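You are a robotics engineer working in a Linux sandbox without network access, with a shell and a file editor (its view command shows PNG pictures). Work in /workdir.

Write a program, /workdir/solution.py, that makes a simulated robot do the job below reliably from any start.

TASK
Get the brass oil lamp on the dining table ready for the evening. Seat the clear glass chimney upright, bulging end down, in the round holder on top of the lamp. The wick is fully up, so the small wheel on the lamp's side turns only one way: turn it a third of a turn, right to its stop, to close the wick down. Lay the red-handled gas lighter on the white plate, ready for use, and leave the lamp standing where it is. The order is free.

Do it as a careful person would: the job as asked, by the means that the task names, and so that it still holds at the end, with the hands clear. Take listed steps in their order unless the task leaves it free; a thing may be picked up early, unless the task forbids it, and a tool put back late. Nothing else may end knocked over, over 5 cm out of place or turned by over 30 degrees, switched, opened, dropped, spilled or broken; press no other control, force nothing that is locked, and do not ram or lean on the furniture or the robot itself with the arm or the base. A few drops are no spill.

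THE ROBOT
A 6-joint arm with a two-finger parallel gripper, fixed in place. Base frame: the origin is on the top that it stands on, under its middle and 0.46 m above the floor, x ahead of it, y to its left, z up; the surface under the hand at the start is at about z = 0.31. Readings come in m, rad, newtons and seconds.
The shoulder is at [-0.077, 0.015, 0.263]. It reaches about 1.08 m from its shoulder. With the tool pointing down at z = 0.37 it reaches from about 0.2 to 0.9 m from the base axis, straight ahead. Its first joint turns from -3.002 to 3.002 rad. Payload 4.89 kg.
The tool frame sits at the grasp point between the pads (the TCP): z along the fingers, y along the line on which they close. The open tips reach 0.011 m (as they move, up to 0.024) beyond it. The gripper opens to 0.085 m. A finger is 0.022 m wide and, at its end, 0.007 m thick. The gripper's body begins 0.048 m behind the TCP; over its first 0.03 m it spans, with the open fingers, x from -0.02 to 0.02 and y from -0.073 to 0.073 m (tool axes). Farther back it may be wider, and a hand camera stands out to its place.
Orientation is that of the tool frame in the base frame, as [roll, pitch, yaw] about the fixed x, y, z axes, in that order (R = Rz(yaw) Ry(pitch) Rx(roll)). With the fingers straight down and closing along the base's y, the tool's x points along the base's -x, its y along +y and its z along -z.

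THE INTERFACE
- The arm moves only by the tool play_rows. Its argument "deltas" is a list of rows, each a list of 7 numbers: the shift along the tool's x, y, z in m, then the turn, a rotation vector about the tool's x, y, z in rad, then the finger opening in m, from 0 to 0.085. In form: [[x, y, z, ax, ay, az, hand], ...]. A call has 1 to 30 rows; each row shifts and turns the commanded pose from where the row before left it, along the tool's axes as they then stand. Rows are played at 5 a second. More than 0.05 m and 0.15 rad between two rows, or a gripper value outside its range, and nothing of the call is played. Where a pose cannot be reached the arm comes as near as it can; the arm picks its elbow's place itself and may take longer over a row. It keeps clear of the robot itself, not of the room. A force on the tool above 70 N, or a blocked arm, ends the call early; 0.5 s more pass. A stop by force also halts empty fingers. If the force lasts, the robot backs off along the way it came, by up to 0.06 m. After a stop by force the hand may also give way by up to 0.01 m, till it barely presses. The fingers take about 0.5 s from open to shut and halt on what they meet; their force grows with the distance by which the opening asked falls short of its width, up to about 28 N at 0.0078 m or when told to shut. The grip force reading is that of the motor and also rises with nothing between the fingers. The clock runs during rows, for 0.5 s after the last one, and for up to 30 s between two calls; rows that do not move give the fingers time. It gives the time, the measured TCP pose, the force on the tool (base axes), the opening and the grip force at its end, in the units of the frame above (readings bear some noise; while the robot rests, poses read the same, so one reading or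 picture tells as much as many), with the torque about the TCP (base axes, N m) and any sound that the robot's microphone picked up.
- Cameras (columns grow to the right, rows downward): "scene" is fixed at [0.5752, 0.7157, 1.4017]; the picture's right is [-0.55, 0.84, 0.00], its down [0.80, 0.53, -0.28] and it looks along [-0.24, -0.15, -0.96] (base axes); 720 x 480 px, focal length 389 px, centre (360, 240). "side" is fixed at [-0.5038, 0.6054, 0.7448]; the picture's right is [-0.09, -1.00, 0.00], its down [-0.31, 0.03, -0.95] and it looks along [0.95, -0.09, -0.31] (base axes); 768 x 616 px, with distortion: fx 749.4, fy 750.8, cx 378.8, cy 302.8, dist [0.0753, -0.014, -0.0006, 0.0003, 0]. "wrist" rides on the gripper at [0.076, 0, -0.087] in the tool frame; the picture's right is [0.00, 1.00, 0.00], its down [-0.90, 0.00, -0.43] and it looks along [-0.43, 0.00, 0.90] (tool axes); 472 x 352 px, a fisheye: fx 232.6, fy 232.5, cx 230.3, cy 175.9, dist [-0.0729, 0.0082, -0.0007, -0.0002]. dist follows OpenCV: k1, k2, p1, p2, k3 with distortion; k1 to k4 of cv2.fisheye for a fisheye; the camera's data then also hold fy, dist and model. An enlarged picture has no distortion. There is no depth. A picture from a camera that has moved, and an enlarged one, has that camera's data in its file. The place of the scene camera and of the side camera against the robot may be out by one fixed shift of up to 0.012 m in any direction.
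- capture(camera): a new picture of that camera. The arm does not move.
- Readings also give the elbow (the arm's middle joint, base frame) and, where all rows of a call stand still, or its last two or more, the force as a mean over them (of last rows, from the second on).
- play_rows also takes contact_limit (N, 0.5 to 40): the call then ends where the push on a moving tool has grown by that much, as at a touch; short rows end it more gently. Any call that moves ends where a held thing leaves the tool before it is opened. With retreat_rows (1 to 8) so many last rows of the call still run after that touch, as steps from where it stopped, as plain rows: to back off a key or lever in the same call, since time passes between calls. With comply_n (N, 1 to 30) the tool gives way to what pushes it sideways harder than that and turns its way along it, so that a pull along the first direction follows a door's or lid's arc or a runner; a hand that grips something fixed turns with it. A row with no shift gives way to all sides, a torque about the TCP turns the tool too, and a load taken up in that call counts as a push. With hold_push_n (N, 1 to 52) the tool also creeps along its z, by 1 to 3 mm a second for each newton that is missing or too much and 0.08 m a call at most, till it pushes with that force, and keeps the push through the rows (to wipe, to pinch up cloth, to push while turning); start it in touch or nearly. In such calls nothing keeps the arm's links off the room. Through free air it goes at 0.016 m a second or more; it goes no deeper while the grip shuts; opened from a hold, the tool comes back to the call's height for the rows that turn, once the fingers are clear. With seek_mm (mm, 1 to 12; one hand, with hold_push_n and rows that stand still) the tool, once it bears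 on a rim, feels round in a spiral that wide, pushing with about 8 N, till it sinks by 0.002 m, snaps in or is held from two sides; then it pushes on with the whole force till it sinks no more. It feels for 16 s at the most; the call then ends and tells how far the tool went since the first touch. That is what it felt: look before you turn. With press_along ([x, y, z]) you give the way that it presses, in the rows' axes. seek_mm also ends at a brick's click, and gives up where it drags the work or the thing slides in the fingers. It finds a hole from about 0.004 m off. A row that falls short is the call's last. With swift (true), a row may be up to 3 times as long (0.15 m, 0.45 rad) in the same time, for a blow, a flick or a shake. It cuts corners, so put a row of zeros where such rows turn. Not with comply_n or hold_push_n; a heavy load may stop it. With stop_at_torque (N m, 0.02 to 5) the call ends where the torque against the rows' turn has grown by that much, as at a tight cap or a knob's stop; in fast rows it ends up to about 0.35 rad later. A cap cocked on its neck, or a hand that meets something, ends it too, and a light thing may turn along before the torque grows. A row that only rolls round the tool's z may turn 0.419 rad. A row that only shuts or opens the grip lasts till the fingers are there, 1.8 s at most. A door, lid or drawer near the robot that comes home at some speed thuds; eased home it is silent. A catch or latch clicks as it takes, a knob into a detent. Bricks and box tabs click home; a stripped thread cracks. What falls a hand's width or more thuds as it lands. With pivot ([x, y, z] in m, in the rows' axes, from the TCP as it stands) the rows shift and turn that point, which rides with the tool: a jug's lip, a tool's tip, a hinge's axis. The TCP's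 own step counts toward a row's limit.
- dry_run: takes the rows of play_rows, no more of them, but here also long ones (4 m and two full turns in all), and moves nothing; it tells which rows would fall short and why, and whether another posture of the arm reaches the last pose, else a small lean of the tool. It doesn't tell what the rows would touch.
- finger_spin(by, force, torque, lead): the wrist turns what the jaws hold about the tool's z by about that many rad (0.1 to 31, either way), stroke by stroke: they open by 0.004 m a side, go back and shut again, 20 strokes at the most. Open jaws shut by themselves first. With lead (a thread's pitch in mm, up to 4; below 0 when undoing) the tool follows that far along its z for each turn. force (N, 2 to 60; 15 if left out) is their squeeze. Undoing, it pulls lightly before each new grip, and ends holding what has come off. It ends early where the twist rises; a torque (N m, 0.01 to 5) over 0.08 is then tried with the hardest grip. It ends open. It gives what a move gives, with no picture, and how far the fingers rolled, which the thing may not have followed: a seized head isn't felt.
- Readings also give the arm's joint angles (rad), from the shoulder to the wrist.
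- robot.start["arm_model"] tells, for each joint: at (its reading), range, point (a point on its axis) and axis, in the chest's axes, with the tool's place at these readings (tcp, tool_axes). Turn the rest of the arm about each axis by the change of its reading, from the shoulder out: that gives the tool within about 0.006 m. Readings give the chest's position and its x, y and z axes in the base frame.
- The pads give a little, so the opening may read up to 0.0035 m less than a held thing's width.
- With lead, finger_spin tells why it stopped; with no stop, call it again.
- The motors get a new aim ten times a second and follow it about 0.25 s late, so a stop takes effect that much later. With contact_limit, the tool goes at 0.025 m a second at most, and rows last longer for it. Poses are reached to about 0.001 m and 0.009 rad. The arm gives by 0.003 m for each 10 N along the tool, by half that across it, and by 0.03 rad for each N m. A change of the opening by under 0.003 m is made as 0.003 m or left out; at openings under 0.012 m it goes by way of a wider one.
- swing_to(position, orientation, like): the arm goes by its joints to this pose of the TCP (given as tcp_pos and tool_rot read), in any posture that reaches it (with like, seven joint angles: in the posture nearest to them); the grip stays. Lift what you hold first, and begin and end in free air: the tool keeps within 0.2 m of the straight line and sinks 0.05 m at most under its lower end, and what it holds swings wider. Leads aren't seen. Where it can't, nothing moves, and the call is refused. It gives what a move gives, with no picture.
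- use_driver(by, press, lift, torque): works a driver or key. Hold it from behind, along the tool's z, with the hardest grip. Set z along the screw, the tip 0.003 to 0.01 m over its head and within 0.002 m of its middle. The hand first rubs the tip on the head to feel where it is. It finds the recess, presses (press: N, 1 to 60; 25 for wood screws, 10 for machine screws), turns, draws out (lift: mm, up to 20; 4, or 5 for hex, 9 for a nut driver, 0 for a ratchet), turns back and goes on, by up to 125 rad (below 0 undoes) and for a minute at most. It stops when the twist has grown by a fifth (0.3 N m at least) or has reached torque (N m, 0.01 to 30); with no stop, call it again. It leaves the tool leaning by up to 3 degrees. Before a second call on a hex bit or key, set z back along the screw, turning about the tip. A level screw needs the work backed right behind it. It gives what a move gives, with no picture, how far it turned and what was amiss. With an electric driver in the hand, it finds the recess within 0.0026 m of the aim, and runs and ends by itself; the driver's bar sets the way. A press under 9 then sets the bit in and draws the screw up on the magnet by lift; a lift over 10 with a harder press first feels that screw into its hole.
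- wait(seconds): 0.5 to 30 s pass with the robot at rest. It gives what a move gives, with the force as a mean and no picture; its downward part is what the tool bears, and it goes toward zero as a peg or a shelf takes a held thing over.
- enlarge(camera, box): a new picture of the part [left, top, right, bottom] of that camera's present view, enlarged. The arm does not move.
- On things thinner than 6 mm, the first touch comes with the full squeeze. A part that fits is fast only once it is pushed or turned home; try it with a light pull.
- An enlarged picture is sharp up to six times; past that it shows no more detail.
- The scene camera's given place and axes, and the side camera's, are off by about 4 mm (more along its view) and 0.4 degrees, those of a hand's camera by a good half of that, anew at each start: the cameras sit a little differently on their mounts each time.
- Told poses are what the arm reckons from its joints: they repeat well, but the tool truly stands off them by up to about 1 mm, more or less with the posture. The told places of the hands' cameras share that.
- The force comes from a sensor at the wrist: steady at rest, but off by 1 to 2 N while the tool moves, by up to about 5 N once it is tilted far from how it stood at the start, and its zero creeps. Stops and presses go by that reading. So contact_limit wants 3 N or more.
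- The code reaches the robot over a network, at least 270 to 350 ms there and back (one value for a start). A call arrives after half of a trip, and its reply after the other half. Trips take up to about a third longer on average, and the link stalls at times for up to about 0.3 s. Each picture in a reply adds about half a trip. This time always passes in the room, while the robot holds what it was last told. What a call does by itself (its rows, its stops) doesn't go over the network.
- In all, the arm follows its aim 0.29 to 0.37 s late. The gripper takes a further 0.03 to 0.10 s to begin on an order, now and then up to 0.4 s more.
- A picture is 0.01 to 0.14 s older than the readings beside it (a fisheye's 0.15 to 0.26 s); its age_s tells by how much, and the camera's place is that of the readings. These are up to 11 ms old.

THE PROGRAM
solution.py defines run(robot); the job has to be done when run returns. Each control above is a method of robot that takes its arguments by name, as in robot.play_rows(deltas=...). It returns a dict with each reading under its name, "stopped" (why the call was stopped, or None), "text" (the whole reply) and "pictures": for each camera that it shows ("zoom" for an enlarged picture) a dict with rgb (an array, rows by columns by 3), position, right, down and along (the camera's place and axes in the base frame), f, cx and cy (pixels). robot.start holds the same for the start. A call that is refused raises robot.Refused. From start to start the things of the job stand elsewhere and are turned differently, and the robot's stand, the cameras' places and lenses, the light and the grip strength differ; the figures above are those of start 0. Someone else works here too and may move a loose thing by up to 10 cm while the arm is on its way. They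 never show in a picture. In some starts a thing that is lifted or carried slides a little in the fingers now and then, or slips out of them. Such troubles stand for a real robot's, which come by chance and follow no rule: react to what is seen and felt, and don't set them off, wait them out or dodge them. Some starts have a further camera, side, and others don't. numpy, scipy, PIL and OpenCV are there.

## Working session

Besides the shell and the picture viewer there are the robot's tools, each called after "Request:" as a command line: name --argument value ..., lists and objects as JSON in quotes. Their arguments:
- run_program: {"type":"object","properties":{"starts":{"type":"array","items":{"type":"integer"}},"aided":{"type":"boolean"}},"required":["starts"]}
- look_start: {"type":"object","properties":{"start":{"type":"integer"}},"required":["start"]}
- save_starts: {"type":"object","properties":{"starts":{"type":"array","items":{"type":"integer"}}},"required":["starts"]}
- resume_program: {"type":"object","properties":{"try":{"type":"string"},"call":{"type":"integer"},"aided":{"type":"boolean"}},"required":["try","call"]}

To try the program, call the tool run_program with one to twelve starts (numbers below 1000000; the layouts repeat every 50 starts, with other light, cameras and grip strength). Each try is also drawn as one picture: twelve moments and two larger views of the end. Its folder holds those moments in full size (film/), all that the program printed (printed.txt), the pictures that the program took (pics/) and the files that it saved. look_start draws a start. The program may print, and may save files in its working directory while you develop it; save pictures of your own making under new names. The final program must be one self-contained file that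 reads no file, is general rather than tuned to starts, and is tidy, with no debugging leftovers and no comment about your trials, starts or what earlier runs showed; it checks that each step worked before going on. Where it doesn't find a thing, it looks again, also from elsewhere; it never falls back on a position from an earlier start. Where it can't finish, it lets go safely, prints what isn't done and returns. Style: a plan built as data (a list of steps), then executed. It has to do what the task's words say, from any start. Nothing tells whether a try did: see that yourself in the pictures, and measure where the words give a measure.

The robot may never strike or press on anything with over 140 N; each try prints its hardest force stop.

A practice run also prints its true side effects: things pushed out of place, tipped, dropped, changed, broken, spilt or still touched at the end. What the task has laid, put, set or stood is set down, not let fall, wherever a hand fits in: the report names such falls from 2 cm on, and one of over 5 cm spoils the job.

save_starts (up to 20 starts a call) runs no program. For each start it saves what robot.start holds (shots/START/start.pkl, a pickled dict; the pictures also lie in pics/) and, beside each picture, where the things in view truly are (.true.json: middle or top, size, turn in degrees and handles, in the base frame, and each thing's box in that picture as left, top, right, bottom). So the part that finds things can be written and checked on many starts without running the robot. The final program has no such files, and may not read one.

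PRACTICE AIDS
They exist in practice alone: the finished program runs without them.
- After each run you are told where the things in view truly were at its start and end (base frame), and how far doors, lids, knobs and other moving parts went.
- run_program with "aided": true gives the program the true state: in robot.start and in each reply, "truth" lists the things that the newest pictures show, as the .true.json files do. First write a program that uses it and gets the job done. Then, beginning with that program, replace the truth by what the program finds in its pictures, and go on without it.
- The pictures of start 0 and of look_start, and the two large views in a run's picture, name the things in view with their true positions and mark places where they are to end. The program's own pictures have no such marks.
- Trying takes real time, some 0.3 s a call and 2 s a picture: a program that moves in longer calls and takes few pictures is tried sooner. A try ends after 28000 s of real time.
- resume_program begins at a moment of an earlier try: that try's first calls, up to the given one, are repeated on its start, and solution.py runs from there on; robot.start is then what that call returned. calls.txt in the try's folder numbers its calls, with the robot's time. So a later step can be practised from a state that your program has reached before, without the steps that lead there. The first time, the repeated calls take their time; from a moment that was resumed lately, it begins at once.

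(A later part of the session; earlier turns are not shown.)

```bash
cd /workdir && ls && wc -l src/*.py && cat src/a_head.py src/b_arm.py src/c_things.py
```

```text
exp1.py
exp2.py
kin_test.py
lib.py
m.png
mont.py
pics
plan_test.py
runs
scene_test.py
shots
solution.py
src
start0
tab.py
util.py
   71 src/a_head.py
  105 src/b_arm.py
   63 src/c_things.py
  230 src/d_plan.py
  121 src/e_robot.py
  305 src/f_see.py
  895 total
"""Gets the oil lamp ready: wick wheel to its stop, lighter on the plate, chimney in the holder."""
import itertools
from dataclasses import dataclass

import cv2
import numpy as np
from scipy.ndimage import map_coordinates
from scipy.optimize import least_squares
from scipy.spatial.transform import Rotation

UP = np.array([0.0, 0.0, 1.0])
TABLE_Z = 0.31


class Trouble(Exception):
    """A step did not work out."""


def unit(v):
    v = np.asarray(v, float)
    return v / np.linalg.norm(v, axis=-1, keepdims=True)


def heading(angle):
    """The level unit vector at this angle from the base's x."""
    angle = np.asarray(angle, float)
    return np.stack([np.cos(angle), np.sin(angle), np.zeros_like(angle)], -1)


def wrap(angle):
    return (angle + np.pi) % (2 * np.pi) - np.pi


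def turn(rotvec):
    return Rotation.from_rotvec(rotvec).as_matrix()


def on_table(xy, height=0.0):
    return np.array([xy[0], xy[1], TABLE_Z + height])


def pose(position, axes):
    """A 4x4 pose from a position and a rotation matrix."""
    matrix = np.eye(4)
    matrix[:3, :3], matrix[:3, 3] = axes, position
    return matrix


def shifted(matrix, by):
    return pose(matrix[:3, 3] + by, matrix[:3, :3])


def carried(matrix, points):
    """Points given in a pose's own frame, in the frame around it."""
    return np.asarray(points) @ matrix[:3, :3].T + matrix[:3, 3]


def turned_about(matrix, point, rotvec):
    rotation = turn(rotvec)
    return pose(point + rotation @ (matrix[:3, 3] - point), rotation @ matrix[:3, :3])


def hand_axes(yaw, lean, camera_side=1):
    """Tool axes with the fingers leaning from straight down toward `yaw` and closing level.

    The hand camera is on top for camera_side 1 and underneath for -1."""
    z = np.sin(lean) * heading(yaw) - np.cos(lean) * UP
    x = camera_side * (np.cos(lean) * heading(yaw) + np.sin(lean) * UP)
    return np.column_stack([x, np.cross(z, x), z])


# ---------------------------------------------------------------- the arm's geometry

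SHOULDER = np.array([0.06, 0.0, 0.263])
UPPER_ARM, FOREARM, WRIST_LINK, HAND_LENGTH = 0.425, 0.392, 0.1, 0.2421
UPPER_ARM_ASIDE, FOREARM_ASIDE, WRIST_ASIDE = 0.138, 0.007, 0.134
JOINT_LOW = np.array([-2.9, -0.45, 0.2, -1.1, 0.3, -3.02])
JOINT_HIGH = np.array([2.9, 1.5, 2.5, 4.7, 2.85, 3.02])
CAMERA_AT = np.array([0.076, 0.0, -0.087])
CAMERA_LOOKS = np.array([-0.43, 0.0, 0.903])


def arm_frames(joints):
    """Points and directions along the arm for joint angles of shape (n, 6)."""
    q1, q2, q3, q4, q5, q6 = (np.atleast_2d(joints)[:, [i]] for i in range(6))
    out, aside = heading(q1[:, 0]), heading(q1[:, 0] + np.pi / 2)
    upper = np.sin(q2) * out + np.cos(q2) * UP
    fore = np.sin(q2 + q3) * out + np.cos(q2 + q3) * UP
    pitch = q2 + q3 - q4
    link = np.cos(pitch) * out - np.sin(pitch) * UP
    z = aside * np.cos(q5) - (np.cos(pitch) * UP + np.sin(pitch) * out) * np.sin(q5)
    x = -link * np.cos(q6) - np.cross(z, link) * np.sin(q6)
    elbow = SHOULDER + UPPER_ARM * upper
    wrist = elbow + FOREARM * fore
    hub = wrist + WRIST_ASIDE * aside + WRIST_LINK * link
    tool = np.tile(np.eye(4), (len(hub), 1, 1))
    tool[:, :3, :] = np.stack([x, np.cross(z, x), z, hub + HAND_LENGTH * z], -1)
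    return dict(aside=aside, elbow=elbow, wrist=wrist, hub=hub, link=link, tool=tool)


def joints_for(poses):
    """Joint angles (n, 6) for tool poses (n, 4, 4), elbow up; NaN where out of reach."""
    poses = np.asarray(poses).reshape(-1, 4, 4)
    x, z = poses[:, :3, 0], poses[:, :3, 2]
    hub = poses[:, :3, 3] - HAND_LENGTH * z - SHOULDER
    with np.errstate(invalid="ignore"):
        q1 = np.arctan2(hub[:, 1], hub[:, 0]) - np.arcsin(WRIST_ASIDE / np.hypot(hub[:, 0], hub[:, 1]))
        out, aside = heading(q1), heading(q1 + np.pi / 2)
        q5 = np.arccos((z * aside).sum(1))
        pitch = np.arctan2(-(z * out).sum(1), -z[:, 2])
        link = np.cos(pitch)[:, None] * out - np.sin(pitch)[:, None] * UP
        wrist = hub - WRIST_LINK * link
        ahead, high = (wrist * out).sum(1), wrist[:, 2]
        q3 = np.arccos((ahead**2 + high**2 - UPPER_ARM**2 - FOREARM**2) / (2 * UPPER_ARM * FOREARM))
        q2 = np.arctan2(ahead, high) - np.arctan2(FOREARM * np.sin(q3), UPPER_ARM + FOREARM * np.cos(q3))
    q6 = np.arctan2(-(x * np.cross(z, link)).sum(1), -(x * link).sum(1))
    return np.stack([wrap(q1), q2, q3, q2 + q3 - pitch, q5, q6], 1)


def joint_room(joints):
    """How far (rad) each posture is from the nearest joint limit; negative when beyond it."""
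    room = np.minimum(joints - JOINT_LOW, JOINT_HIGH - joints).min(1)
    return np.where(np.isnan(room), -1.0, room)


def hand_balls(opening):
    """Balls (x, y, z, radius) in the tool frame that cover the hand, without the finger tips."""
    balls = [(0, 0, z, 0.044) for z in (-0.17, -0.145, -0.12, -0.097)]
    balls += [(0.05, 0, -0.125, 0.03), (0.078, 0, -0.108, 0.034)]
    for side in (-1, 1):
        spread = opening / 2
        balls += [(0, side * 0.04, -0.085, 0.026), (0, side * (0.036 + 0.42 * spread), -0.062, 0.022),
                  (0, side * (0.026 + 0.65 * spread), -0.04, 0.019), (0, side * (0.014 + spread), -0.02, 0.016)]
    return np.array(balls)


def tip_balls(opening):
    """Balls that cover the two finger tips."""
    ahead = 0.024 - 0.013 * (opening / 0.085) ** 2
    return np.array([(x, side * (opening / 2 + 0.0035), z, 0.005)
                     for x in (-0.007, 0.007) for side in (-1, 1) for z in (ahead - 0.004, ahead - 0.018)])


def arm_balls(frames):
    """Centres (n, m, 3) and radii (m) of balls that cover the arm's links."""
    aside, elbow, wrist, hub, link = (frames[k] for k in ("aside", "elbow", "wrist", "hub", "link"))
    z = frames["tool"][:, :3, 2]
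    links = [(SHOULDER + UPPER_ARM_ASIDE * aside, elbow + UPPER_ARM_ASIDE * aside, 0.052, 18),
             (elbow + 0.02 * aside, elbow + 0.15 * aside, 0.06, 3),
             (elbow + FOREARM_ASIDE * aside, wrist + FOREARM_ASIDE * aside, 0.042, 13),
             (wrist - 0.015 * aside, wrist + WRIST_ASIDE * aside, 0.043, 6),
             (hub - 0.113 * link, hub + 0.012 * link, 0.043, 5),
             (hub - 0.02 * z, hub + 0.06 * z, 0.043, 4)]
    centres = [a[:, None] + np.linspace(0, 1, n)[:, None] * (b - a)[:, None] for a, b, _, n in links]
    return np.concatenate(centres, 1), np.concatenate([[r] * n for _, _, r, n in links])


def gap_to(centres, radii, posts, table_edge):
    """The least gap (n) between balls and the table, or upright posts (x, y, radius, top)."""
    normal, offset = table_edge
    before = offset - centres[..., :2] @ normal
    gaps = [corner_distance(before, centres[..., 2] - TABLE_Z)]
    for x, y, radius, top in posts:
        gaps.append(corner_distance(np.hypot(centres[..., 0] - x, centres[..., 1] - y) - radius,
                                    centres[..., 2] - top))
    return (np.min(gaps, 0) - radii).min(1)


def corner_distance(a, b):
    return np.hypot(np.maximum(a, 0), np.maximum(b, 0)) + np.minimum(np.maximum(a, b), 0)


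def placed_balls(tools, balls):
    return np.einsum("nij,mj->nmi", tools[:, :3, :3], balls[:, :3]) + tools[:, None, :3, 3], balls[:, 3]


# ---------------------------------------------------------------- the things (m, heights over the table)

LAMP_BODY = [(0.044, 0.049), (0.0498, 0.061), (0.0498, 0.072), (0.045, 0.081), (0.03, 0.091)]
HOLDER_FLOOR, HOLDER_FLOOR_RADIUS = 0.094, 0.0267
HOLDER_RIM, HOLDER_MOUTH_RADIUS = 0.107, 0.0305
WICK_TOP = 0.122
WHEEL_HEIGHT, WHEEL_OUT, WHEEL_RADIUS, WHEEL_THICK = 0.098, 0.064, 0.011, 0.008
WHEEL_TRAVEL = 2 * np.pi / 3
CHIMNEY = [(0.0356, 0.04), (0.0335, 0.062), (0.0205, 0.102), (0.0198, 0.18)]
CHIMNEY_TALL, NECK_RADIUS, GLASS_THICK = 0.18, 0.0198, 0.0018
HANDLE_LONG, HANDLE_THICK, WAND_END, WAND_RADIUS = 0.11, 0.022, 0.195, 0.0045
PLATE_RADIUS, PLATE_RIM = 0.1, 0.025


@dataclass
class Layout:
    """What is known of the table. A place is the point on which a thing stands."""
    edge: tuple = None
    lamp: np.ndarray = None
    wheel_yaw: float = None
    chimney: np.ndarray = None
    lighter: np.ndarray = None
    lighter_yaw: float = None
    plate: np.ndarray = None

    def wheel(self):
        return self.lamp + WHEEL_OUT * heading(self.wheel_yaw) + WHEEL_HEIGHT * UP

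    def posts(self, without=()):
        """The things as upright cylinders (x, y, radius, top)."""
        parts = []
        if self.lamp is not None:
            parts += [("lamp", self.lamp, r, h) for r, h in
                      ((0.051, 0.075), (0.045, 0.084), (0.033, HOLDER_RIM), (0.012, WICK_TOP))]
            parts += [("wheel", self.wheel(), 0.012, WHEEL_RADIUS)]
        if self.chimney is not None:
            parts += [("chimney", self.chimney, 0.036, 0.085), ("chimney", self.chimney, 0.022, CHIMNEY_TALL)]
        if self.lighter is not None:
            parts += [("lighter", self.lighter + s * heading(self.lighter_yaw), 0.016, 0.03)
                      for s in np.arange(-0.045, WAND_END, 0.03)]
        if self.plate is not None:
            parts += [("plate", self.plate, PLATE_RADIUS, PLATE_RIM)]
        return [(at[0], at[1], r, at[2] + h) for name, at, r, h in parts if name not in without]


def lighter_frame(place, yaw):
    """The frame under the handle's middle, x toward the wand's tip."""
    return pose(place, turn(yaw * UP))


def lighter_balls():
    return np.array([(s, 0, 0.011, 0.013 if s < 0.06 else 0.007) for s in np.arange(-0.045, WAND_END + 0.01, 0.02)])


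def chimney_balls():
    return np.array([(0, 0, 0.02, 0.03), (0, 0, 0.048, 0.037), (0, 0, 0.085, 0.028), (0, 0, 0.12, 0.022)])


def in_hand(balls, frame):
    """A thing's balls in the tool frame, given the thing's frame there."""
    return np.column_stack([carried(frame, balls[:, :3]), balls[:, 3]])
```

```bash
cd /workdir && cat src/d_plan.py src/e_robot.py
```

```text
# ---------------------------------------------------------------- choosing poses and ways

OPEN = 0.085
WHEEL_OPENING, LIGHTER_OPENING = 0.038, 0.046
WHEEL_DEPTH = 0.012
NECK_GRIP = 0.148
NECK_DEPTH = 0.003


def ease(poses, layout, opening, without=(), held=None, tips=True):
    """For each pose 1 if it is well within reach and clear of everything, 0 at the limit, less beyond."""
    joints = joints_for(poses)
    result = np.minimum(joint_room(joints) / 0.1, 1.0)
    good = result > 0
    if not good.any():
        return result
    frames = arm_frames(joints[good])
    tools, posts = frames["tool"], layout.posts(without)
    terms = [result[good],
             gap_to(*arm_balls(frames), layout.posts(), layout.edge) / 0.04,
             gap_to(*placed_balls(tools, hand_balls(opening)), posts, layout.edge) / 0.012]
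    if tips:
        terms.append(gap_to(*placed_balls(tools, tip_balls(opening)), posts, layout.edge) / 0.003)
    if held is not None:
        terms.append(gap_to(*placed_balls(tools, held), posts, layout.edge) / 0.015)
    result[good] = np.min(terms, 0)
    return result


def ease_of_runs(runs, layout, opening, **how):
    """The least ease along each run of poses (n, k, 4, 4); -1 where a joint would have to jump."""
    runs = np.asarray(runs)
    count, length = runs.shape[:2]
    least = ease(runs.reshape(-1, 4, 4), layout, opening, **how).reshape(count, length).min(1)
    if length == 1:
        return least
    jumps = np.nan_to_num(np.abs(np.diff(joints_for(runs).reshape(count, length, 6), axis=1))).max((1, 2))
    return np.where(jumps < 1.2, least, -1.0)


def best_of(eases, costs, what):
    """The index of the easiest choice, less its cost."""
    eases = np.asarray(eases)
    if eases.max() < 0.1:
        raise Trouble(f"the arm has no clear way to {what}")
    return int(np.argmax(np.where(eases >= 0.1, eases - np.asarray(costs), -np.inf)))


def effort(poses, joints):
    """How far the joints have to turn to get to each pose."""
    return np.nan_to_num(np.abs(joints_for(poses) - joints) @ [1, 1, 1, 0.7, 0.7, 0.4], nan=20.0)


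def backed_off(tool, by):
    return shifted(tool, -by * tool[:3, 2])


def view_pose(layout, target, distance, joints, wanted=-UP, unlike=(), **how):
    """A pose whose hand camera looks at `target`, about along `wanted`, rolled apart from the poses `unlike`."""
    runs, costs = [], []
    for yaw, lean, roll in itertools.product(np.radians(range(0, 360, 30)), np.radians([1, 15, 30, 45]),
                                             np.radians(range(0, 360, 30))):
        sight = hand_axes(yaw, lean)
        axes = sight @ turn(roll * UP) @ turn([0, np.arcsin(-CAMERA_LOOKS[0]) - 0.12, 0])
        runs.append([pose(target - distance * sight[:, 2] - axes @ CAMERA_AT, axes)])
        costs.append(0.6 * np.arccos(np.clip(sight[:, 2] @ wanted, -1, 1))
                     + sum(0.25 * (1 + axes[:, 1] @ other[:3, 1]) for other in unlike))
    runs = np.array(runs)
    costs = np.array(costs) + 0.04 * effort(runs, joints)
    lowered = runs.copy()
    lowered[..., 2, 3] -= 0.025
    eases = ease_of_runs(np.concatenate([runs, lowered], 1), layout, OPEN, **how)
    return runs[best_of(eases, costs, "look from close by")][0]


def wheel_grip(layout, slant, side, roll):
    """The tool on the wheel's rim, `slant` off the wheel's axis and rolled about that axis from upright."""
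    axes = hand_axes(layout.wheel_yaw + np.pi, np.pi / 2 - slant, side)
    grip = pose(layout.wheel() + 0.002 * heading(layout.wheel_yaw) - WHEEL_DEPTH * axes[:, 2], axes)
    return turned_about(grip, layout.wheel(), roll * heading(layout.wheel_yaw))


def plan_wheel(layout, joints):
    """The slant, camera side, middle roll and length of the best stroke on the wheel."""
    choices = list(itertools.product(np.radians(range(30, 121, 10)), (1, -1), np.radians(range(-40, 41, 5)),
                                     np.radians([46, 34, 23])))
    runs = []
    for slant, side, roll, stroke in choices:
        grips = [wheel_grip(layout, slant, side, roll + k * stroke / 2) for k in (-1, 0, 1)]
        runs.append([backed_off(grips[1], 0.05), *grips])
    runs = np.array(runs)
    costs = [0.25 * abs(roll) + 0.15 * abs(slant - 1.4) - 0.8 * stroke for slant, _, roll, stroke in choices]
    eases = ease_of_runs(runs, layout, WHEEL_OPENING, without=["wheel"])
    return choices[best_of(eases, costs + 0.01 * effort(runs[:, 0], joints), "the wick wheel")]


def handle_grip(pitch, side, roll=0.0):
    """The tool on the lighter's handle, in the lighter's frame, with the finger tips just off the table."""
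    axes = turn([roll, 0, 0]) @ hand_axes(0.0, pitch, side)
    grip = pose(np.array([-0.007, 0, HANDLE_THICK / 2]) - 0.014 * axes[:, 2], axes)
    lowest = min(carried(grip, tip_balls(w)[:, :3])[:, 2].min() for w in (HANDLE_THICK, LIGHTER_OPENING)) - 0.005
    return backed_off(grip, (0.0025 - lowest) / -axes[2, 2])


def plate_runs(layout, grip, yaws):
    """For each direction of the wand, the tool over the plate and down on it."""
    downs = [lighter_frame(layout.plate - 0.033 * heading(yaw) + 0.02 * UP, yaw) @ grip for yaw in yaws]
    return np.array([[shifted(down, 0.09 * UP), down] for down in downs])


def plate_ease(layout, grip, runs):
    held = in_hand(lighter_balls(), np.linalg.inv(grip))
    held[:, 3] -= 0.012
    return ease_of_runs(runs, layout, 0.04, without=["plate", "lighter"], held=held)


WAND_YAWS = np.radians(range(0, 360, 10))


def plan_lighter(layout, joints):
    """The pitch, camera side and roll of a grip on the lighter with which the plate can be reached too."""
    frame = lighter_frame(layout.lighter, layout.lighter_yaw)
    grips = list(itertools.product(np.radians(range(-50, 51, 10)), (1, -1)))
    at_plate = {g: plate_ease(layout, handle_grip(*g), plate_runs(layout, handle_grip(*g), WAND_YAWS)).max() for g in grips}
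    choices = [(*g, roll) for g in grips for roll in np.radians(range(-24, 25, 3))]
    tools = [frame @ handle_grip(*choice) for choice in choices]
    runs = np.array([[backed_off(tool, 0.07), tool, shifted(tool, 0.04 * UP)] for tool in tools])
    eases = np.minimum(ease_of_runs(runs, layout, LIGHTER_OPENING, without=["lighter"], tips=False),
                       [at_plate[choice[:2]] for choice in choices])
    costs = [0.25 * abs(pitch) + 1.3 * abs(roll) for pitch, _, roll in choices] + 0.01 * effort(runs[:, 0], joints)
    return choices[best_of(eases, costs, "the lighter")]


def neck_grip(foot, yaw, lean):
    """The tool on the neck of a chimney that stands at `foot`."""
    axes = hand_axes(yaw, lean)
    return pose(foot + NECK_GRIP * UP - NECK_DEPTH * axes[:, 2], axes)


def before_neck(grip):
    """Where the open hand waits before, and goes after, a grip on the neck."""
    return shifted(backed_off(grip, 0.075), 0.02 * UP)


def bearing(point):
    return np.arctan2(point[1] - SHOULDER[1], point[0] - SHOULDER[0])


NECK_SWINGS = np.radians(range(-70, 71, 5))


def raised_neck(grip, by):
    """The grip lifted, and drawn a little toward the robot as it rises."""
    return shifted(grip, by * UP - 0.25 * by * heading(bearing(grip[:3, 3])))


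def neck_eases(layout, foot, lean, lift):
    """The ease of a grip on the neck at `foot` for each of the swings off the arm's own bearing."""
    grips = [neck_grip(foot, bearing(foot) + swing, lean) for swing in NECK_SWINGS]
    runs = [[before_neck(grip), grip, lift(grip)] for grip in grips]
    return ease_of_runs(runs, layout, OPEN, without=["chimney"], tips=False)


def plan_chimney(layout):
    """The lean of the hand, its yaw at the chimney and its swing at the lamp."""
    seat = layout.lamp + HOLDER_FLOOR * UP
    choices, eases, costs = [], [], []
    for lean in np.radians([40, 45, 50, 55, 60, 65, 70, 75]):
        at_table = neck_eases(layout, layout.chimney, lean, lambda grip: raised_neck(grip, 0.14))
        at_lamp = neck_eases(layout, seat, lean, lambda grip: shifted(grip, 0.05 * UP))
        for (i, first), (j, second) in itertools.product(enumerate(NECK_SWINGS), repeat=2):
            if first * second > 0:
                choices.append((lean, bearing(layout.chimney) + first, second))
                eases.append(min(at_table[i], at_lamp[j]))
                costs.append(0.3 * abs(lean - 1.0) + 0.05 * (abs(first) + abs(second)))
    return choices[best_of(eases, costs, "the chimney")]


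def joint_way(stops):
    """Tool poses along straight joint moves through the given postures."""
    way = [np.linspace(a, b, int(np.abs(b - a).max() / 0.05) + 2)[1:] for a, b in zip(stops, stops[1:])]
    return arm_frames(np.concatenate(way))["tool"]


def level_way(start, goal, height):
    """Tool poses up to `height`, round the base and down to the goal, with what is held kept upright."""
    a, b = start[:3, 3] - SHOULDER, goal[:3, 3] - SHOULDER
    swing = wrap(bearing(goal[:3, 3]) - bearing(start[:3, 3]))
    rest = Rotation.from_matrix(turn(-swing * UP) @ goal[:3, :3] @ start[:3, :3].T).as_rotvec()
    level = max(height, start[2, 3], goal[2, 3])
    way = [shifted(start, t * (level - start[2, 3]) * UP) for t in np.linspace(0.2, 1, 5)]
    for t in np.linspace(0, 1, 25)[1:]:
        reach = (1 - t) * np.hypot(*a[:2]) + t * np.hypot(*b[:2])
        at = SHOULDER + reach * heading(bearing(start[:3, 3]) + t * swing)
        way.append(pose([at[0], at[1], level], turn(t * swing * UP) @ turn(t * rest) @ start[:3, :3]))
    return np.array(way + [shifted(goal, t * (level - goal[2, 3]) * UP) for t in np.linspace(0.8, 0, 5)])


def plan_way(layout, start, goal, opening, upright=False, **how):
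    """A clear way from one tool pose to another."""
    if upright:
        ways = [level_way(start, goal, max(start[2, 3], goal[2, 3]) + rise) for rise in (0, 0.03, 0.06, 0.1)]
    else:
        first, last = joints_for(np.array([start, goal]))
        if np.isnan([first, last]).any():
            raise Trouble("a pose is out of reach")

        def raised(joints, by):
            return joints - by * np.array([0, 1, 0, 1, 0, 0]) if by else joints

        def lifted(tool, joints, by):
            higher = joints_for(shifted(tool, by * UP))[0]
            return higher if np.abs(higher - joints).max() < 0.8 else raised(joints, 1.5 * by)

        ways = [joint_way([first, last])]
        for up, down in sorted(itertools.product((0, 0.05, 0.1, 0.17, 0.25), repeat=2), key=sum)[1:]:
            ways.append(joint_way([first, lifted(start, first, up), lifted(goal, last, down), last]))
    eases = []
    for way in ways:
        lowered = way.copy()
        gone = np.minimum(*(np.linalg.norm(way[:, :3, 3] - end[:3, 3], axis=1) for end in (start, goal)))
        lowered[:, 2, 3] -= np.minimum(0.3 * gone, 0.03) * (not upright)
        wanted = ease(np.array([start, goal]), layout, opening, **how).min()
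        least = min(ease_of_runs([way], layout, opening, **how)[0], np.nan_to_num(ease(lowered, layout, opening, **how)).min() + 0.2)
        if least >= min(wanted, 0.8) - 0.05:
            return way
        eases.append(least)
    return ways[best_of(eases, np.zeros(len(ways)), "its next place")]


# ---------------------------------------------------------------- cameras and the robot's controls

class View:
    """A picture with its camera's data."""

    def __init__(self, data):
        self.rgb = np.asarray(data["rgb"])
        self.position = np.array(data["position"], float)
        self.axes = np.column_stack([data["right"], data["down"], data["along"]]).astype(float)
        self.focal = np.array([data["f"], data.get("fy", data["f"])])
        self.centre = np.array([data["cx"], data["cy"]])
        self.fisheye = np.array(data["dist"]) if data.get("model") == "fisheye" else None
        self.size = np.array(self.rgb.shape[1::-1])

    def pixels(self, points):
        local = (np.asarray(points) - self.position) @ self.axes
        if self.fisheye is None:
            return self.centre + self.focal * local[..., :2] / np.maximum(local[..., 2:], 1e-3)
        off_axis = np.maximum(np.linalg.norm(local[..., :2], axis=-1, keepdims=True), 1e-9)
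        angle = np.arctan2(off_axis, local[..., 2:])
        bent = angle * np.polyval([*self.fisheye[::-1], 1], angle**2)
        return self.centre + self.focal * bent * local[..., :2] / off_axis

    def box_around(self, points):
        """The box of this picture's shape that holds the points, kept inside the picture."""
        pixels = self.pixels(points).reshape(-1, 2)
        low, high = np.clip(pixels.min(0), 0, self.size), np.clip(pixels.max(0), 0, self.size)
        shape = self.size / self.size[1] if self.fisheye is None else np.ones(2)
        half = shape * np.clip(((high - low) / shape).max(), self.size[1] / 6, self.size[1] - 2) / 2
        middle = np.clip((low + high) / 2, half, self.size - half)
        return [int(round(v)) for v in (*(middle - half), *(middle + half))]


class Arm:
    """The robot's controls, in terms of tool poses in the base frame."""

    def __init__(self, robot):
        self.robot = robot
        self.opening = OPEN
        self.note(robot.start)
        self.scene = View(robot.start["pictures"]["scene"])
        self.wrist = View(robot.start["pictures"]["wrist"])
        self.wrist_mount = np.linalg.inv(self.tool) @ pose(self.wrist.position, self.wrist.axes)

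    def note(self, reply):
        self.tool = pose(reply["tcp_pos"], Rotation.from_euler("xyz", reply["tool_rot"]).as_matrix())
        self.joints = np.delete(reply["joint angles"], 2)
        self.width = reply["grip_width"]
        self.force = np.array(reply.get("mean force", reply["ft_force"]))
        self.torque = np.array(reply["torque"])
        self.stopped = reply["stopped"]

    def rows_along(self, poses, step, twist):
        """Rows that lead through the poses, none longer than `step` m or `twist` rad."""
        poses = np.array([self.tool, *poses])
        turns = Rotation.from_matrix(poses[:-1, :3, :3].transpose(0, 2, 1) @ poses[1:, :3, :3]).as_rotvec()
        shifts = np.diff(poses[:, :3, 3], axis=0)
        lengths = np.maximum(np.linalg.norm(shifts, axis=1) / step, np.linalg.norm(turns, axis=1) / twist) + 1e-9
        marks = np.concatenate([[0], np.cumsum(lengths)])
        pace = [0.3, 0.7] + [1.0] * max(int(np.ceil(marks[-1])) - 2, 0) + [0.7, 0.3] if marks[-1] > 1 else [1.0]
        rows, last = [], self.tool
        for mark in np.cumsum(pace) / np.sum(pace) * marks[-1]:
            i = min(np.searchsorted(marks, mark) - 1, len(lengths) - 1)
            part = (mark - marks[i]) / lengths[i]
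            here = pose(poses[i, :3, 3] + part * shifts[i], poses[i, :3, :3] @ turn(part * turns[i]))
            change = np.linalg.inv(last) @ here
            rows.append([*change[:3, 3], *Rotation.from_matrix(change[:3, :3]).as_rotvec(), self.opening])
            last = here
        return rows

    def play(self, rows, **options):
        """Plays the rows, up to a stop."""
        for first in range(0, len(rows), 30):
            deltas = [[float(v) for v in row] for row in rows[first:first + 30]]
            self.note(self.robot.play_rows(deltas=deltas, **options))
            if self.stopped:
                break

    def feel(self, poses, step=0.003, twist=0.02, **options):
        """Moves along the poses; tells whether something ended the move early."""
        self.play(self.rows_along(poses, step, twist), **options)
        return bool(self.stopped)

    def follow(self, poses, step=0.035, twist=0.11, **options):
        """Moves along the poses, to their end."""
        self.feel(poses, step, twist, **options)
        if self.stopped:
            raise Trouble(f"the arm was stopped: {self.stopped}")
        miss = np.linalg.norm(self.tool[:3, 3] - poses[-1][:3, 3])
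        if miss > 0.01:
            raise Trouble("the arm fell short of its aim")
        if miss > 0.0012:
            self.feel(poses[-1:], **options)

    def fingers(self, opening):
        self.opening = opening
        self.play([[0, 0, 0, 0, 0, 0, opening]] * 3)

    def rest(self, seconds=0.6):
        """Stands still and reads the mean force."""
        self.note(self.robot.wait(seconds=seconds))

    def capture(self, camera):
        return View(self.robot.capture(camera=camera)["pictures"][camera])

    def enlarge(self, camera, points):
        """An enlarged picture of the points."""
        view = self.scene
        if camera == "wrist":
            view = self.wrist
            placed = self.tool @ self.wrist_mount
            view.position, view.axes = placed[:3, 3], placed[:3, :3]
        return View(self.robot.enlarge(camera=camera, box=view.box_around(points))["pictures"]["zoom"])


def ball_points(centre, radius):
    """Points on a ball, to frame it in a picture."""
    directions = [d for d in itertools.product((-1, 0, 1), repeat=3) if any(d)]
    return centre + radius * unit(directions)
```

```bash
cd /workdir && cat src/f_see.py; cat lib.py util.py mont.py
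```

```text
# ---------------------------------------------------------------- finding outlines in pictures
#
# An outline is a thing's edges as seen from one place. Each edge has a "sense": how the tones
# (lightness, redness, yellowness) on its inner side differ from those on its outer side.

BRASS = (-0.8, -2.0, 4.5)
LIGHT_BRASS = (2.5, 0.0, 0.0)
WICK = (-1.0, 0.0, -2.5)
RED = (-0.3, 3.5, -1.5)
STEEL = (0.0, -4.0, -3.0)
CHINA = (1.2, -2.0, -1.5)
GLASS = (-9.0, -3.0, -3.0)
GLASS_RIM = (3.0, -9.0, -9.0)
SHIFT_X, SHIFT_Y, SHIFT_Z, TIP_X, TIP_Y, SPIN = np.eye(6)


def tones(view, blur):
    """The picture's lightness, redness and yellowness, blurred by so many pixels."""
    red, green, blue = np.moveaxis(np.log(cv2.GaussianBlur(view.rgb.astype(np.float32), (0, 0), blur) + 6), -1, 0)
    return np.dstack([(red + green + blue) / 3, red - green, green - blue])


def sampled(view, image, points):
    """The image at the points (m, n, 3); NaN outside it."""
    pixels = view.pixels(points).astype(np.float32)
    return cv2.remap(image, pixels, None, cv2.INTER_LINEAR, borderMode=cv2.BORDER_CONSTANT, borderValue=(np.nan,) * 3)


class Outline:
    """Probes along a thing's edges, in the thing's frame, for an eye at the given place in that frame."""

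    def __init__(self, eye):
        self.eye = eye
        self.points, self.across, self.senses, self.weights = np.empty((0, 3)), np.empty((0, 3)), np.empty((0, 3)), np.empty(0)

    def add(self, path, outward, sense, weight=1.0, keep=None):
        """An edge along a path of points; `outward` tells its outer side."""
        middles, steps = (path[1:] + path[:-1]) / 2, np.diff(path, axis=0)
        outward = np.broadcast_to(outward, path.shape)
        across = np.cross(steps, unit(middles - self.eye))
        lengths = np.linalg.norm(across, axis=1) + 1e-12
        across *= (np.sign((across * (outward[1:] + outward[:-1])).sum(1)) / lengths)[:, None]
        keep = np.ones(len(middles), bool) if keep is None else keep(middles)
        self.points, self.across = np.vstack([self.points, middles[keep]]), np.vstack([self.across, across[keep]])
        self.senses = np.vstack([self.senses, np.tile(sense, (keep.sum(), 1))])
        self.weights = np.concatenate([self.weights, weight * lengths[keep]])

    def line(self, a, b, outward, sense, weight=1.0):
        self.add(np.linspace(a, b, int(np.linalg.norm(np.subtract(b, a)) / 0.003) + 2), outward, sense, weight)

    def arc(self, radius, height, sense, first=-np.pi, last=np.pi, **how):
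        """Part of a level circle about the thing's axis; angle 0 faces the eye."""
        count = int(abs(last - first) * radius / 0.003) + 2
        outward = heading(np.arctan2(self.eye[1], self.eye[0]) + np.linspace(first, last, count))
        self.add(radius * outward + height * UP, outward, sense, **how)

    def turned_shape(self, profile, sense, weight=1.0):
        """The silhouette of a shape turned about the thing's axis, given by (radius, height) from below."""
        away, facing = max(np.hypot(*self.eye[:2]), 1e-4), np.arctan2(self.eye[1], self.eye[0])
        before = 0.0
        for (r0, h0), (r1, h1) in zip(profile, profile[1:]):
            limit = np.arccos(np.clip((r0 + (r1 - r0) / (h1 - h0) * (self.eye[2] - h0)) / away, -1, 1))
            for side in (-1, 1):
                if limit > before + 0.02:
                    self.arc(r0, h0, sense, side * before, side * limit, weight=weight)
                if 0 < limit < np.pi:
                    outward = heading(facing + side * limit)
                    self.line(r0 * outward + h0 * UP, r1 * outward + h1 * UP, outward, sense, weight)
            before = limit

    def hull(self, corners, sense, weight=1.0):
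        """The silhouette of the convex shape with these corners."""
        middle = corners.mean(0)
        sight = unit(middle - self.eye)
        plane = np.linalg.svd(sight[None])[2][1:]
        flat = (corners - self.eye) @ plane.T / ((corners - self.eye) @ sight)[:, None]
        ring = corners[cv2.convexHull(flat.astype(np.float32), returnPoints=False)[:, 0]]
        for a, b in zip(ring, np.roll(ring, -1, axis=0)):
            self.line(a, b, (a + b) / 2 - middle, sense, weight)

    def scores(self, view, image, frames, reach, most=400):
        """How well the picture's edges agree with the outline at each frame, from -1 to 1."""
        some = slice(None, None, -(-len(self.points) // most))
        points, across, senses, weights = self.points[some], self.across[some], self.senses[some], self.weights[some]
        probes = np.vstack([points - reach * across, points + reach * across])
        result = []
        for part in np.array_split(frames, len(frames) // 4000 + 1):
            seen = sampled(view, image, probes @ part[:, :3, :3].transpose(0, 2, 1) + part[:, None, :3, 3])
            contrast = np.nan_to_num(((seen[:, :len(points)] - seen[:, len(points):]) * senses).sum(2))
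            result.append((contrast / (1 + np.abs(contrast))) @ weights / weights.sum())
        return np.concatenate(result)


def box_corners(size, centre, rounding=0.0):
    signs = np.array(list(itertools.product((-1, 1), repeat=3)))
    return np.vstack([centre + signs * (np.array(size) / 2 - rounding * inset) for inset in (1 - 0.7 * np.eye(3) - 0.3 * np.roll(np.eye(3), 1, 0))]
                     + [centre + signs * (np.array(size) / 2 - rounding * inset) for inset in (1 - 0.7 * np.eye(3) - 0.3 * np.roll(np.eye(3), 2, 0))])


def rod_corners(first, last, radius, height):
    """Points round both ends of a level rod along x."""
    return np.array([[x, radius * np.cos(a), height + radius * np.sin(a)]
                     for x in (first, last) for a in np.linspace(0, 2 * np.pi, 16, endpoint=False)])


def lamp_round(eye):
    """The lamp without the parts that depend on how it is turned."""
    outline = Outline(eye)

    def over_rim(points):
        passing = points + (eye - points) * (HOLDER_RIM - HOLDER_FLOOR) / (eye[2] - HOLDER_FLOOR)
        return np.hypot(passing[:, 0], passing[:, 1]) < HOLDER_MOUTH_RADIUS - 0.0005

    outline.turned_shape(LAMP_BODY, BRASS)
    outline.arc(HOLDER_FLOOR_RADIUS, HOLDER_FLOOR, LIGHT_BRASS, weight=1.5, keep=over_rim)
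    outline.arc(HOLDER_MOUTH_RADIUS, HOLDER_RIM, -np.array(LIGHT_BRASS))
    return outline


def lamp_outline(eye):
    """The lamp, with its wheel along x."""
    outline = lamp_round(eye)
    outline.hull(box_corners((0.0105, 0.0025, 0.004), (0, 0, WICK_TOP - 0.002)), WICK, 3.0)
    outline.hull(rod_corners(WHEEL_OUT - WHEEL_THICK / 2, WHEEL_OUT + WHEEL_THICK / 2, WHEEL_RADIUS, WHEEL_HEIGHT), BRASS, 3.0)
    return outline


def handle_outline(eye):
    outline = Outline(eye)
    outline.hull(box_corners((HANDLE_LONG, HANDLE_THICK, HANDLE_THICK), (0, 0, HANDLE_THICK / 2), 0.005), RED)
    return outline


def lighter_outline(eye):
    outline = handle_outline(eye)
    outline.hull(rod_corners(HANDLE_LONG / 2, WAND_END, WAND_RADIUS, HANDLE_THICK / 2), STEEL, 0.5)
    return outline


def plate_outline(eye):
    outline = Outline(eye)
    outline.arc(PLATE_RADIUS - 0.0005, PLATE_RIM - 0.0015, CHINA)
    return outline


def chimney_outline(eye):
    outline = Outline(eye)
    outline.turned_shape(CHIMNEY, GLASS)
    outline.arc(NECK_RADIUS, CHIMNEY_TALL, GLASS_RIM, weight=0.6)
    outline.arc(NECK_RADIUS - GLASS_THICK, CHIMNEY_TALL, -np.array(GLASS_RIM), weight=0.6)
    return outline


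def chimney_from_above(eye):
    """The dark ring that the chimney's bulge makes."""
    outline = Outline(eye)
    outline.arc(*CHIMNEY[0], GLASS)
    outline.arc(0.021, 0.03, -np.array(GLASS), weight=0.7)
    return outline


@dataclass
class Sighting:
    frame: np.ndarray
    score: float

    @property
    def place(self):
        return self.frame[:3, 3]

    @property
    def yaw(self):
        return np.arctan2(self.frame[1, 0], self.frame[0, 0])


def seen_from(view, shape, frame):
    return shape(carried(np.linalg.inv(frame), view.position))


def pixel_size(view, frame):
    """How many metres a pixel covers at the thing."""
    return np.linalg.norm(frame[:3, 3] + 0.06 * frame[:3, 2] - view.position) / view.focal[0]


def moved(frame, moves):
    """The frame after each move: a shift and a rotation vector in its own axes."""
    changes = np.tile(np.eye(4), (len(moves), 1, 1))
    changes[:, :3, :3], changes[:, :3, 3] = turn(moves[:, 3:]), moves[:, :3]
    return frame @ changes


def sweep(view, shape, like, frames, reach, count=1):
    """The best few frames, well apart, for the outline that the thing has at the frame `like`."""
    image = tones(view, max(0.6, 0.6 * reach / pixel_size(view, like)))
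    scores = seen_from(view, shape, like).scores(view, image, frames, reach, most=48 if len(frames) > 5000 else 150)
    best = []
    for _ in range(count):
        best.append(frames[np.argmax(scores)])
        scores[np.linalg.norm(frames[:, :3, 3] - best[-1][:3, 3], axis=1) < 0.03] = -1
    return best


def settle(view, shape, frame, freedoms, reach):
    """Slides the outline onto the picture's edges, with ever finer probes."""
    freedoms = np.array(freedoms)
    pattern = np.array(list(itertools.product((0, -1, 1), repeat=len(freedoms))))
    finest = max(1.3 * pixel_size(view, frame), 0.0005)
    for reach in np.geomspace(max(reach, finest), finest, 3):
        outline = seen_from(view, shape, frame)
        image = tones(view, max(0.6, 0.6 * reach / pixel_size(view, frame)))
        shifts = freedoms[:, None, :3] + np.cross(freedoms[:, None, 3:], outline.points)
        effect = (shifts * outline.across).sum(2) * np.sqrt(outline.weights / outline.weights.sum())
        sizes, directions = np.linalg.eigh(effect @ effect.T)
        steps = pattern @ (directions / np.sqrt(sizes + 1e-6)).T @ freedoms
        for size in reach * np.array([0.5, 0.2, 0.07]):
            for _ in range(6):
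                frames = moved(frame, size * steps)
                scores = outline.scores(view, image, frames, reach)
                frame = frames[np.argmax(scores)]
                if np.argmax(scores) == 0:
                    break
    return Sighting(frame, scores.max())


def grid(centre, within, step):
    """Places on a level grid, up to `within` from the centre."""
    offsets = step * np.arange(-int(within / step), int(within / step) + 1)
    places = np.stack([*np.meshgrid(offsets, offsets), np.zeros((len(offsets),) * 2)], -1).reshape(-1, 3)
    return centre + places[np.linalg.norm(places, axis=1) <= within]


def upright(places, yaws):
    """Upright frames at the places, turned by the yaws."""
    places, yaws = np.broadcast_arrays(places, np.asarray(yaws, float)[..., None])
    frames = np.tile(np.eye(4), (places.size // 3, 1, 1))
    frames[:, :3, :3], frames[:, :3, 3] = turn(yaws.reshape(-1, 3) * UP), places.reshape(-1, 3)
    return frames


def facing(view, places):
    """Upright frames at the places whose x points toward the camera."""
    away = view.position - np.atleast_2d(places)
    return upright(np.atleast_2d(places), np.arctan2(away[:, 1], away[:, 0]))


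def most_like(sightings):
    return max(sightings, key=lambda sighting: sighting.score)


def find_round(view, shape, places, step, count=3):
    """Sightings of a round thing that stands at one of the places, which lie `step` apart."""
    like = facing(view, np.median(places, axis=0))[0]
    return [settle(view, shape, frame, [SHIFT_X, SHIFT_Y], step)
            for frame in sweep(view, shape, like, facing(view, places), 1.2 * step, count)]


def find_lamp(view, places, step):
    place = most_like(find_round(view, lamp_round, places, step, 2)).place
    reach = max(0.002, 1.3 * pixel_size(view, pose(place, np.eye(3))))
    image = tones(view, max(0.6, 0.6 * reach / pixel_size(view, pose(place, np.eye(3)))))
    frames = upright(place, np.radians(range(0, 360, 3)))
    scores = [seen_from(view, lamp_outline, frame).scores(view, image, frame[None], reach)[0] for frame in frames]
    return settle(view, lamp_outline, frames[np.argmax(scores)], [SHIFT_X, SHIFT_Y, SPIN], reach)


def find_lighter(view, places, step):
    like = pose(view.position - np.linalg.norm(np.median(places, axis=0) - view.position) * UP, np.eye(3))
    frames = upright(places[:, None], np.radians(range(0, 180, 12)))
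    freedoms, sightings = [SHIFT_X, SHIFT_Y, SPIN], []
    for frame in sweep(view, handle_outline, like, frames, max(step, 0.007), 3):
        handle = settle(view, handle_outline, frame, freedoms, 0.008).frame
        sightings += [settle(view, lighter_outline, either, freedoms, 0.003)
                      for either in moved(handle, np.outer([0, np.pi], SPIN))]
    return most_like(sightings)


def find_plate(view, places, step):
    return most_like(find_round(view, plate_outline, places, step))


def find_chimney(view, places, step):
    return most_like(find_round(view, chimney_outline, places, step, 4))


def find_table_edge(view):
    """The table's edge next to the robot, as (normal, distance from the base's origin)."""
    image = tones(view, 1.0)
    offsets, along = np.arange(0.17, 0.33, 0.004), np.linspace(-1.0, 1.0, 161)
    best = (-np.inf, None)
    for angle in np.radians(np.arange(-180, 180, 1.0)):
        line = offsets[:, None, None] * heading(angle) + along[:, None] * heading(angle + np.pi / 2) + TABLE_Z * UP
        sides = [sampled(view, image, line + by * heading(angle))[..., 0] for by in (0.008, 0.03, -0.008, -0.03)]
        contrast = np.nan_to_num(np.minimum(sides[0], sides[1]) - np.maximum(sides[2], sides[3]))
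        scores = np.clip(contrast, 0, 0.35).mean(1)
        best = max(best, (scores.max(), (heading(angle)[:2], offsets[np.argmax(scores)])), key=lambda pair: pair[0])
    return best


def table_places(edge, step):
    """Places on the table that the arm might reach."""
    places = grid(on_table(SHOULDER), 1.18, step)
    inward = places[:, :2] @ edge[0] - edge[1]
    return places[(inward > 0.02) & (inward < 0.85)]


import glob,time,pickle,json
for f in sorted(glob.glob('/workdir/src/[a-g]_*.py')): exec(compile(open(f).read(),f,'exec'))
from util import truth
def asview(d):
    v=View.__new__(View); v.__dict__.update(d); return v
def draw(view,shape,frame,im=None,col=(0,255,0),k=1):
    im=cv2.resize(view.rgb[:,:,::-1].copy(),None,fx=k,fy=k,interpolation=cv2.INTER_CUBIC) if im is None else im
    for p in view.pixels(carried(frame,seen_from(view,shape,frame).points)): cv2.circle(im,tuple(np.round((p+.5)*k*8-4).astype(int)),6,col,-1,cv2.LINE_AA,3)
    return im
np.set_printoptions(precision=1,suppress=True,linewidth=170)
import json,cv2,numpy as np,pickle,glob
def load(p):
    p=p.replace('.png','').replace('.json','')
    d=json.load(open(p+'.json'))
    for k in('position','right','down','along'): d[k]=np.array(d[k],float)
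    if 'dist' in d: d['dist']=np.array(d['dist'],float)
    d['rgb']=cv2.imread(p+'.png')[:,:,::-1].copy()
    return d
def truth(i): return {x['name']:x for x in json.load(open(f'/workdir/shots/{i%50}/pics/000_scene.true.json'))['things']}
def proj(c,P):
    d=np.asarray(P,float)-c['position']; z=d@c['along']
    return np.stack([c['cx']+c['f']*(d@c['right'])/z,c['cy']+c['f']*(d@c['down'])/z],-1)
def ray(c,u,v):
    d=c['along']+(u-c['cx'])/c['f']*c['right']+(v-c['cy'])/c['f']*c['down']; return d/np.linalg.norm(d)
import sys,cv2,numpy as np
def mont(files,cols,w,out):
    ims=[]
    for f in files:
        im=cv2.imread(f) if isinstance(f,str) else f
        h=int(im.shape[0]*w/im.shape[1]); ims.append(cv2.resize(im,(w,h),interpolation=cv2.INTER_AREA if w<im.shape[1] else cv2.INTER_CUBIC))
    H=max(i.shape[0] for i in ims)
    ims=[np.pad(i,((0,H-i.shape[0]),(0,0),(0,0))) for i in ims]
    while len(ims)%cols: ims.append(np.zeros_like(ims[0]))
    cv2.imwrite(out,np.vstack([np.hstack(ims[i:i+cols]) for i in range(0,len(ims),cols)]))
if __name__=='__main__':
    mont(sys.argv[4:],int(sys.argv[1]),int(sys.argv[2]),sys.argv[3])
```

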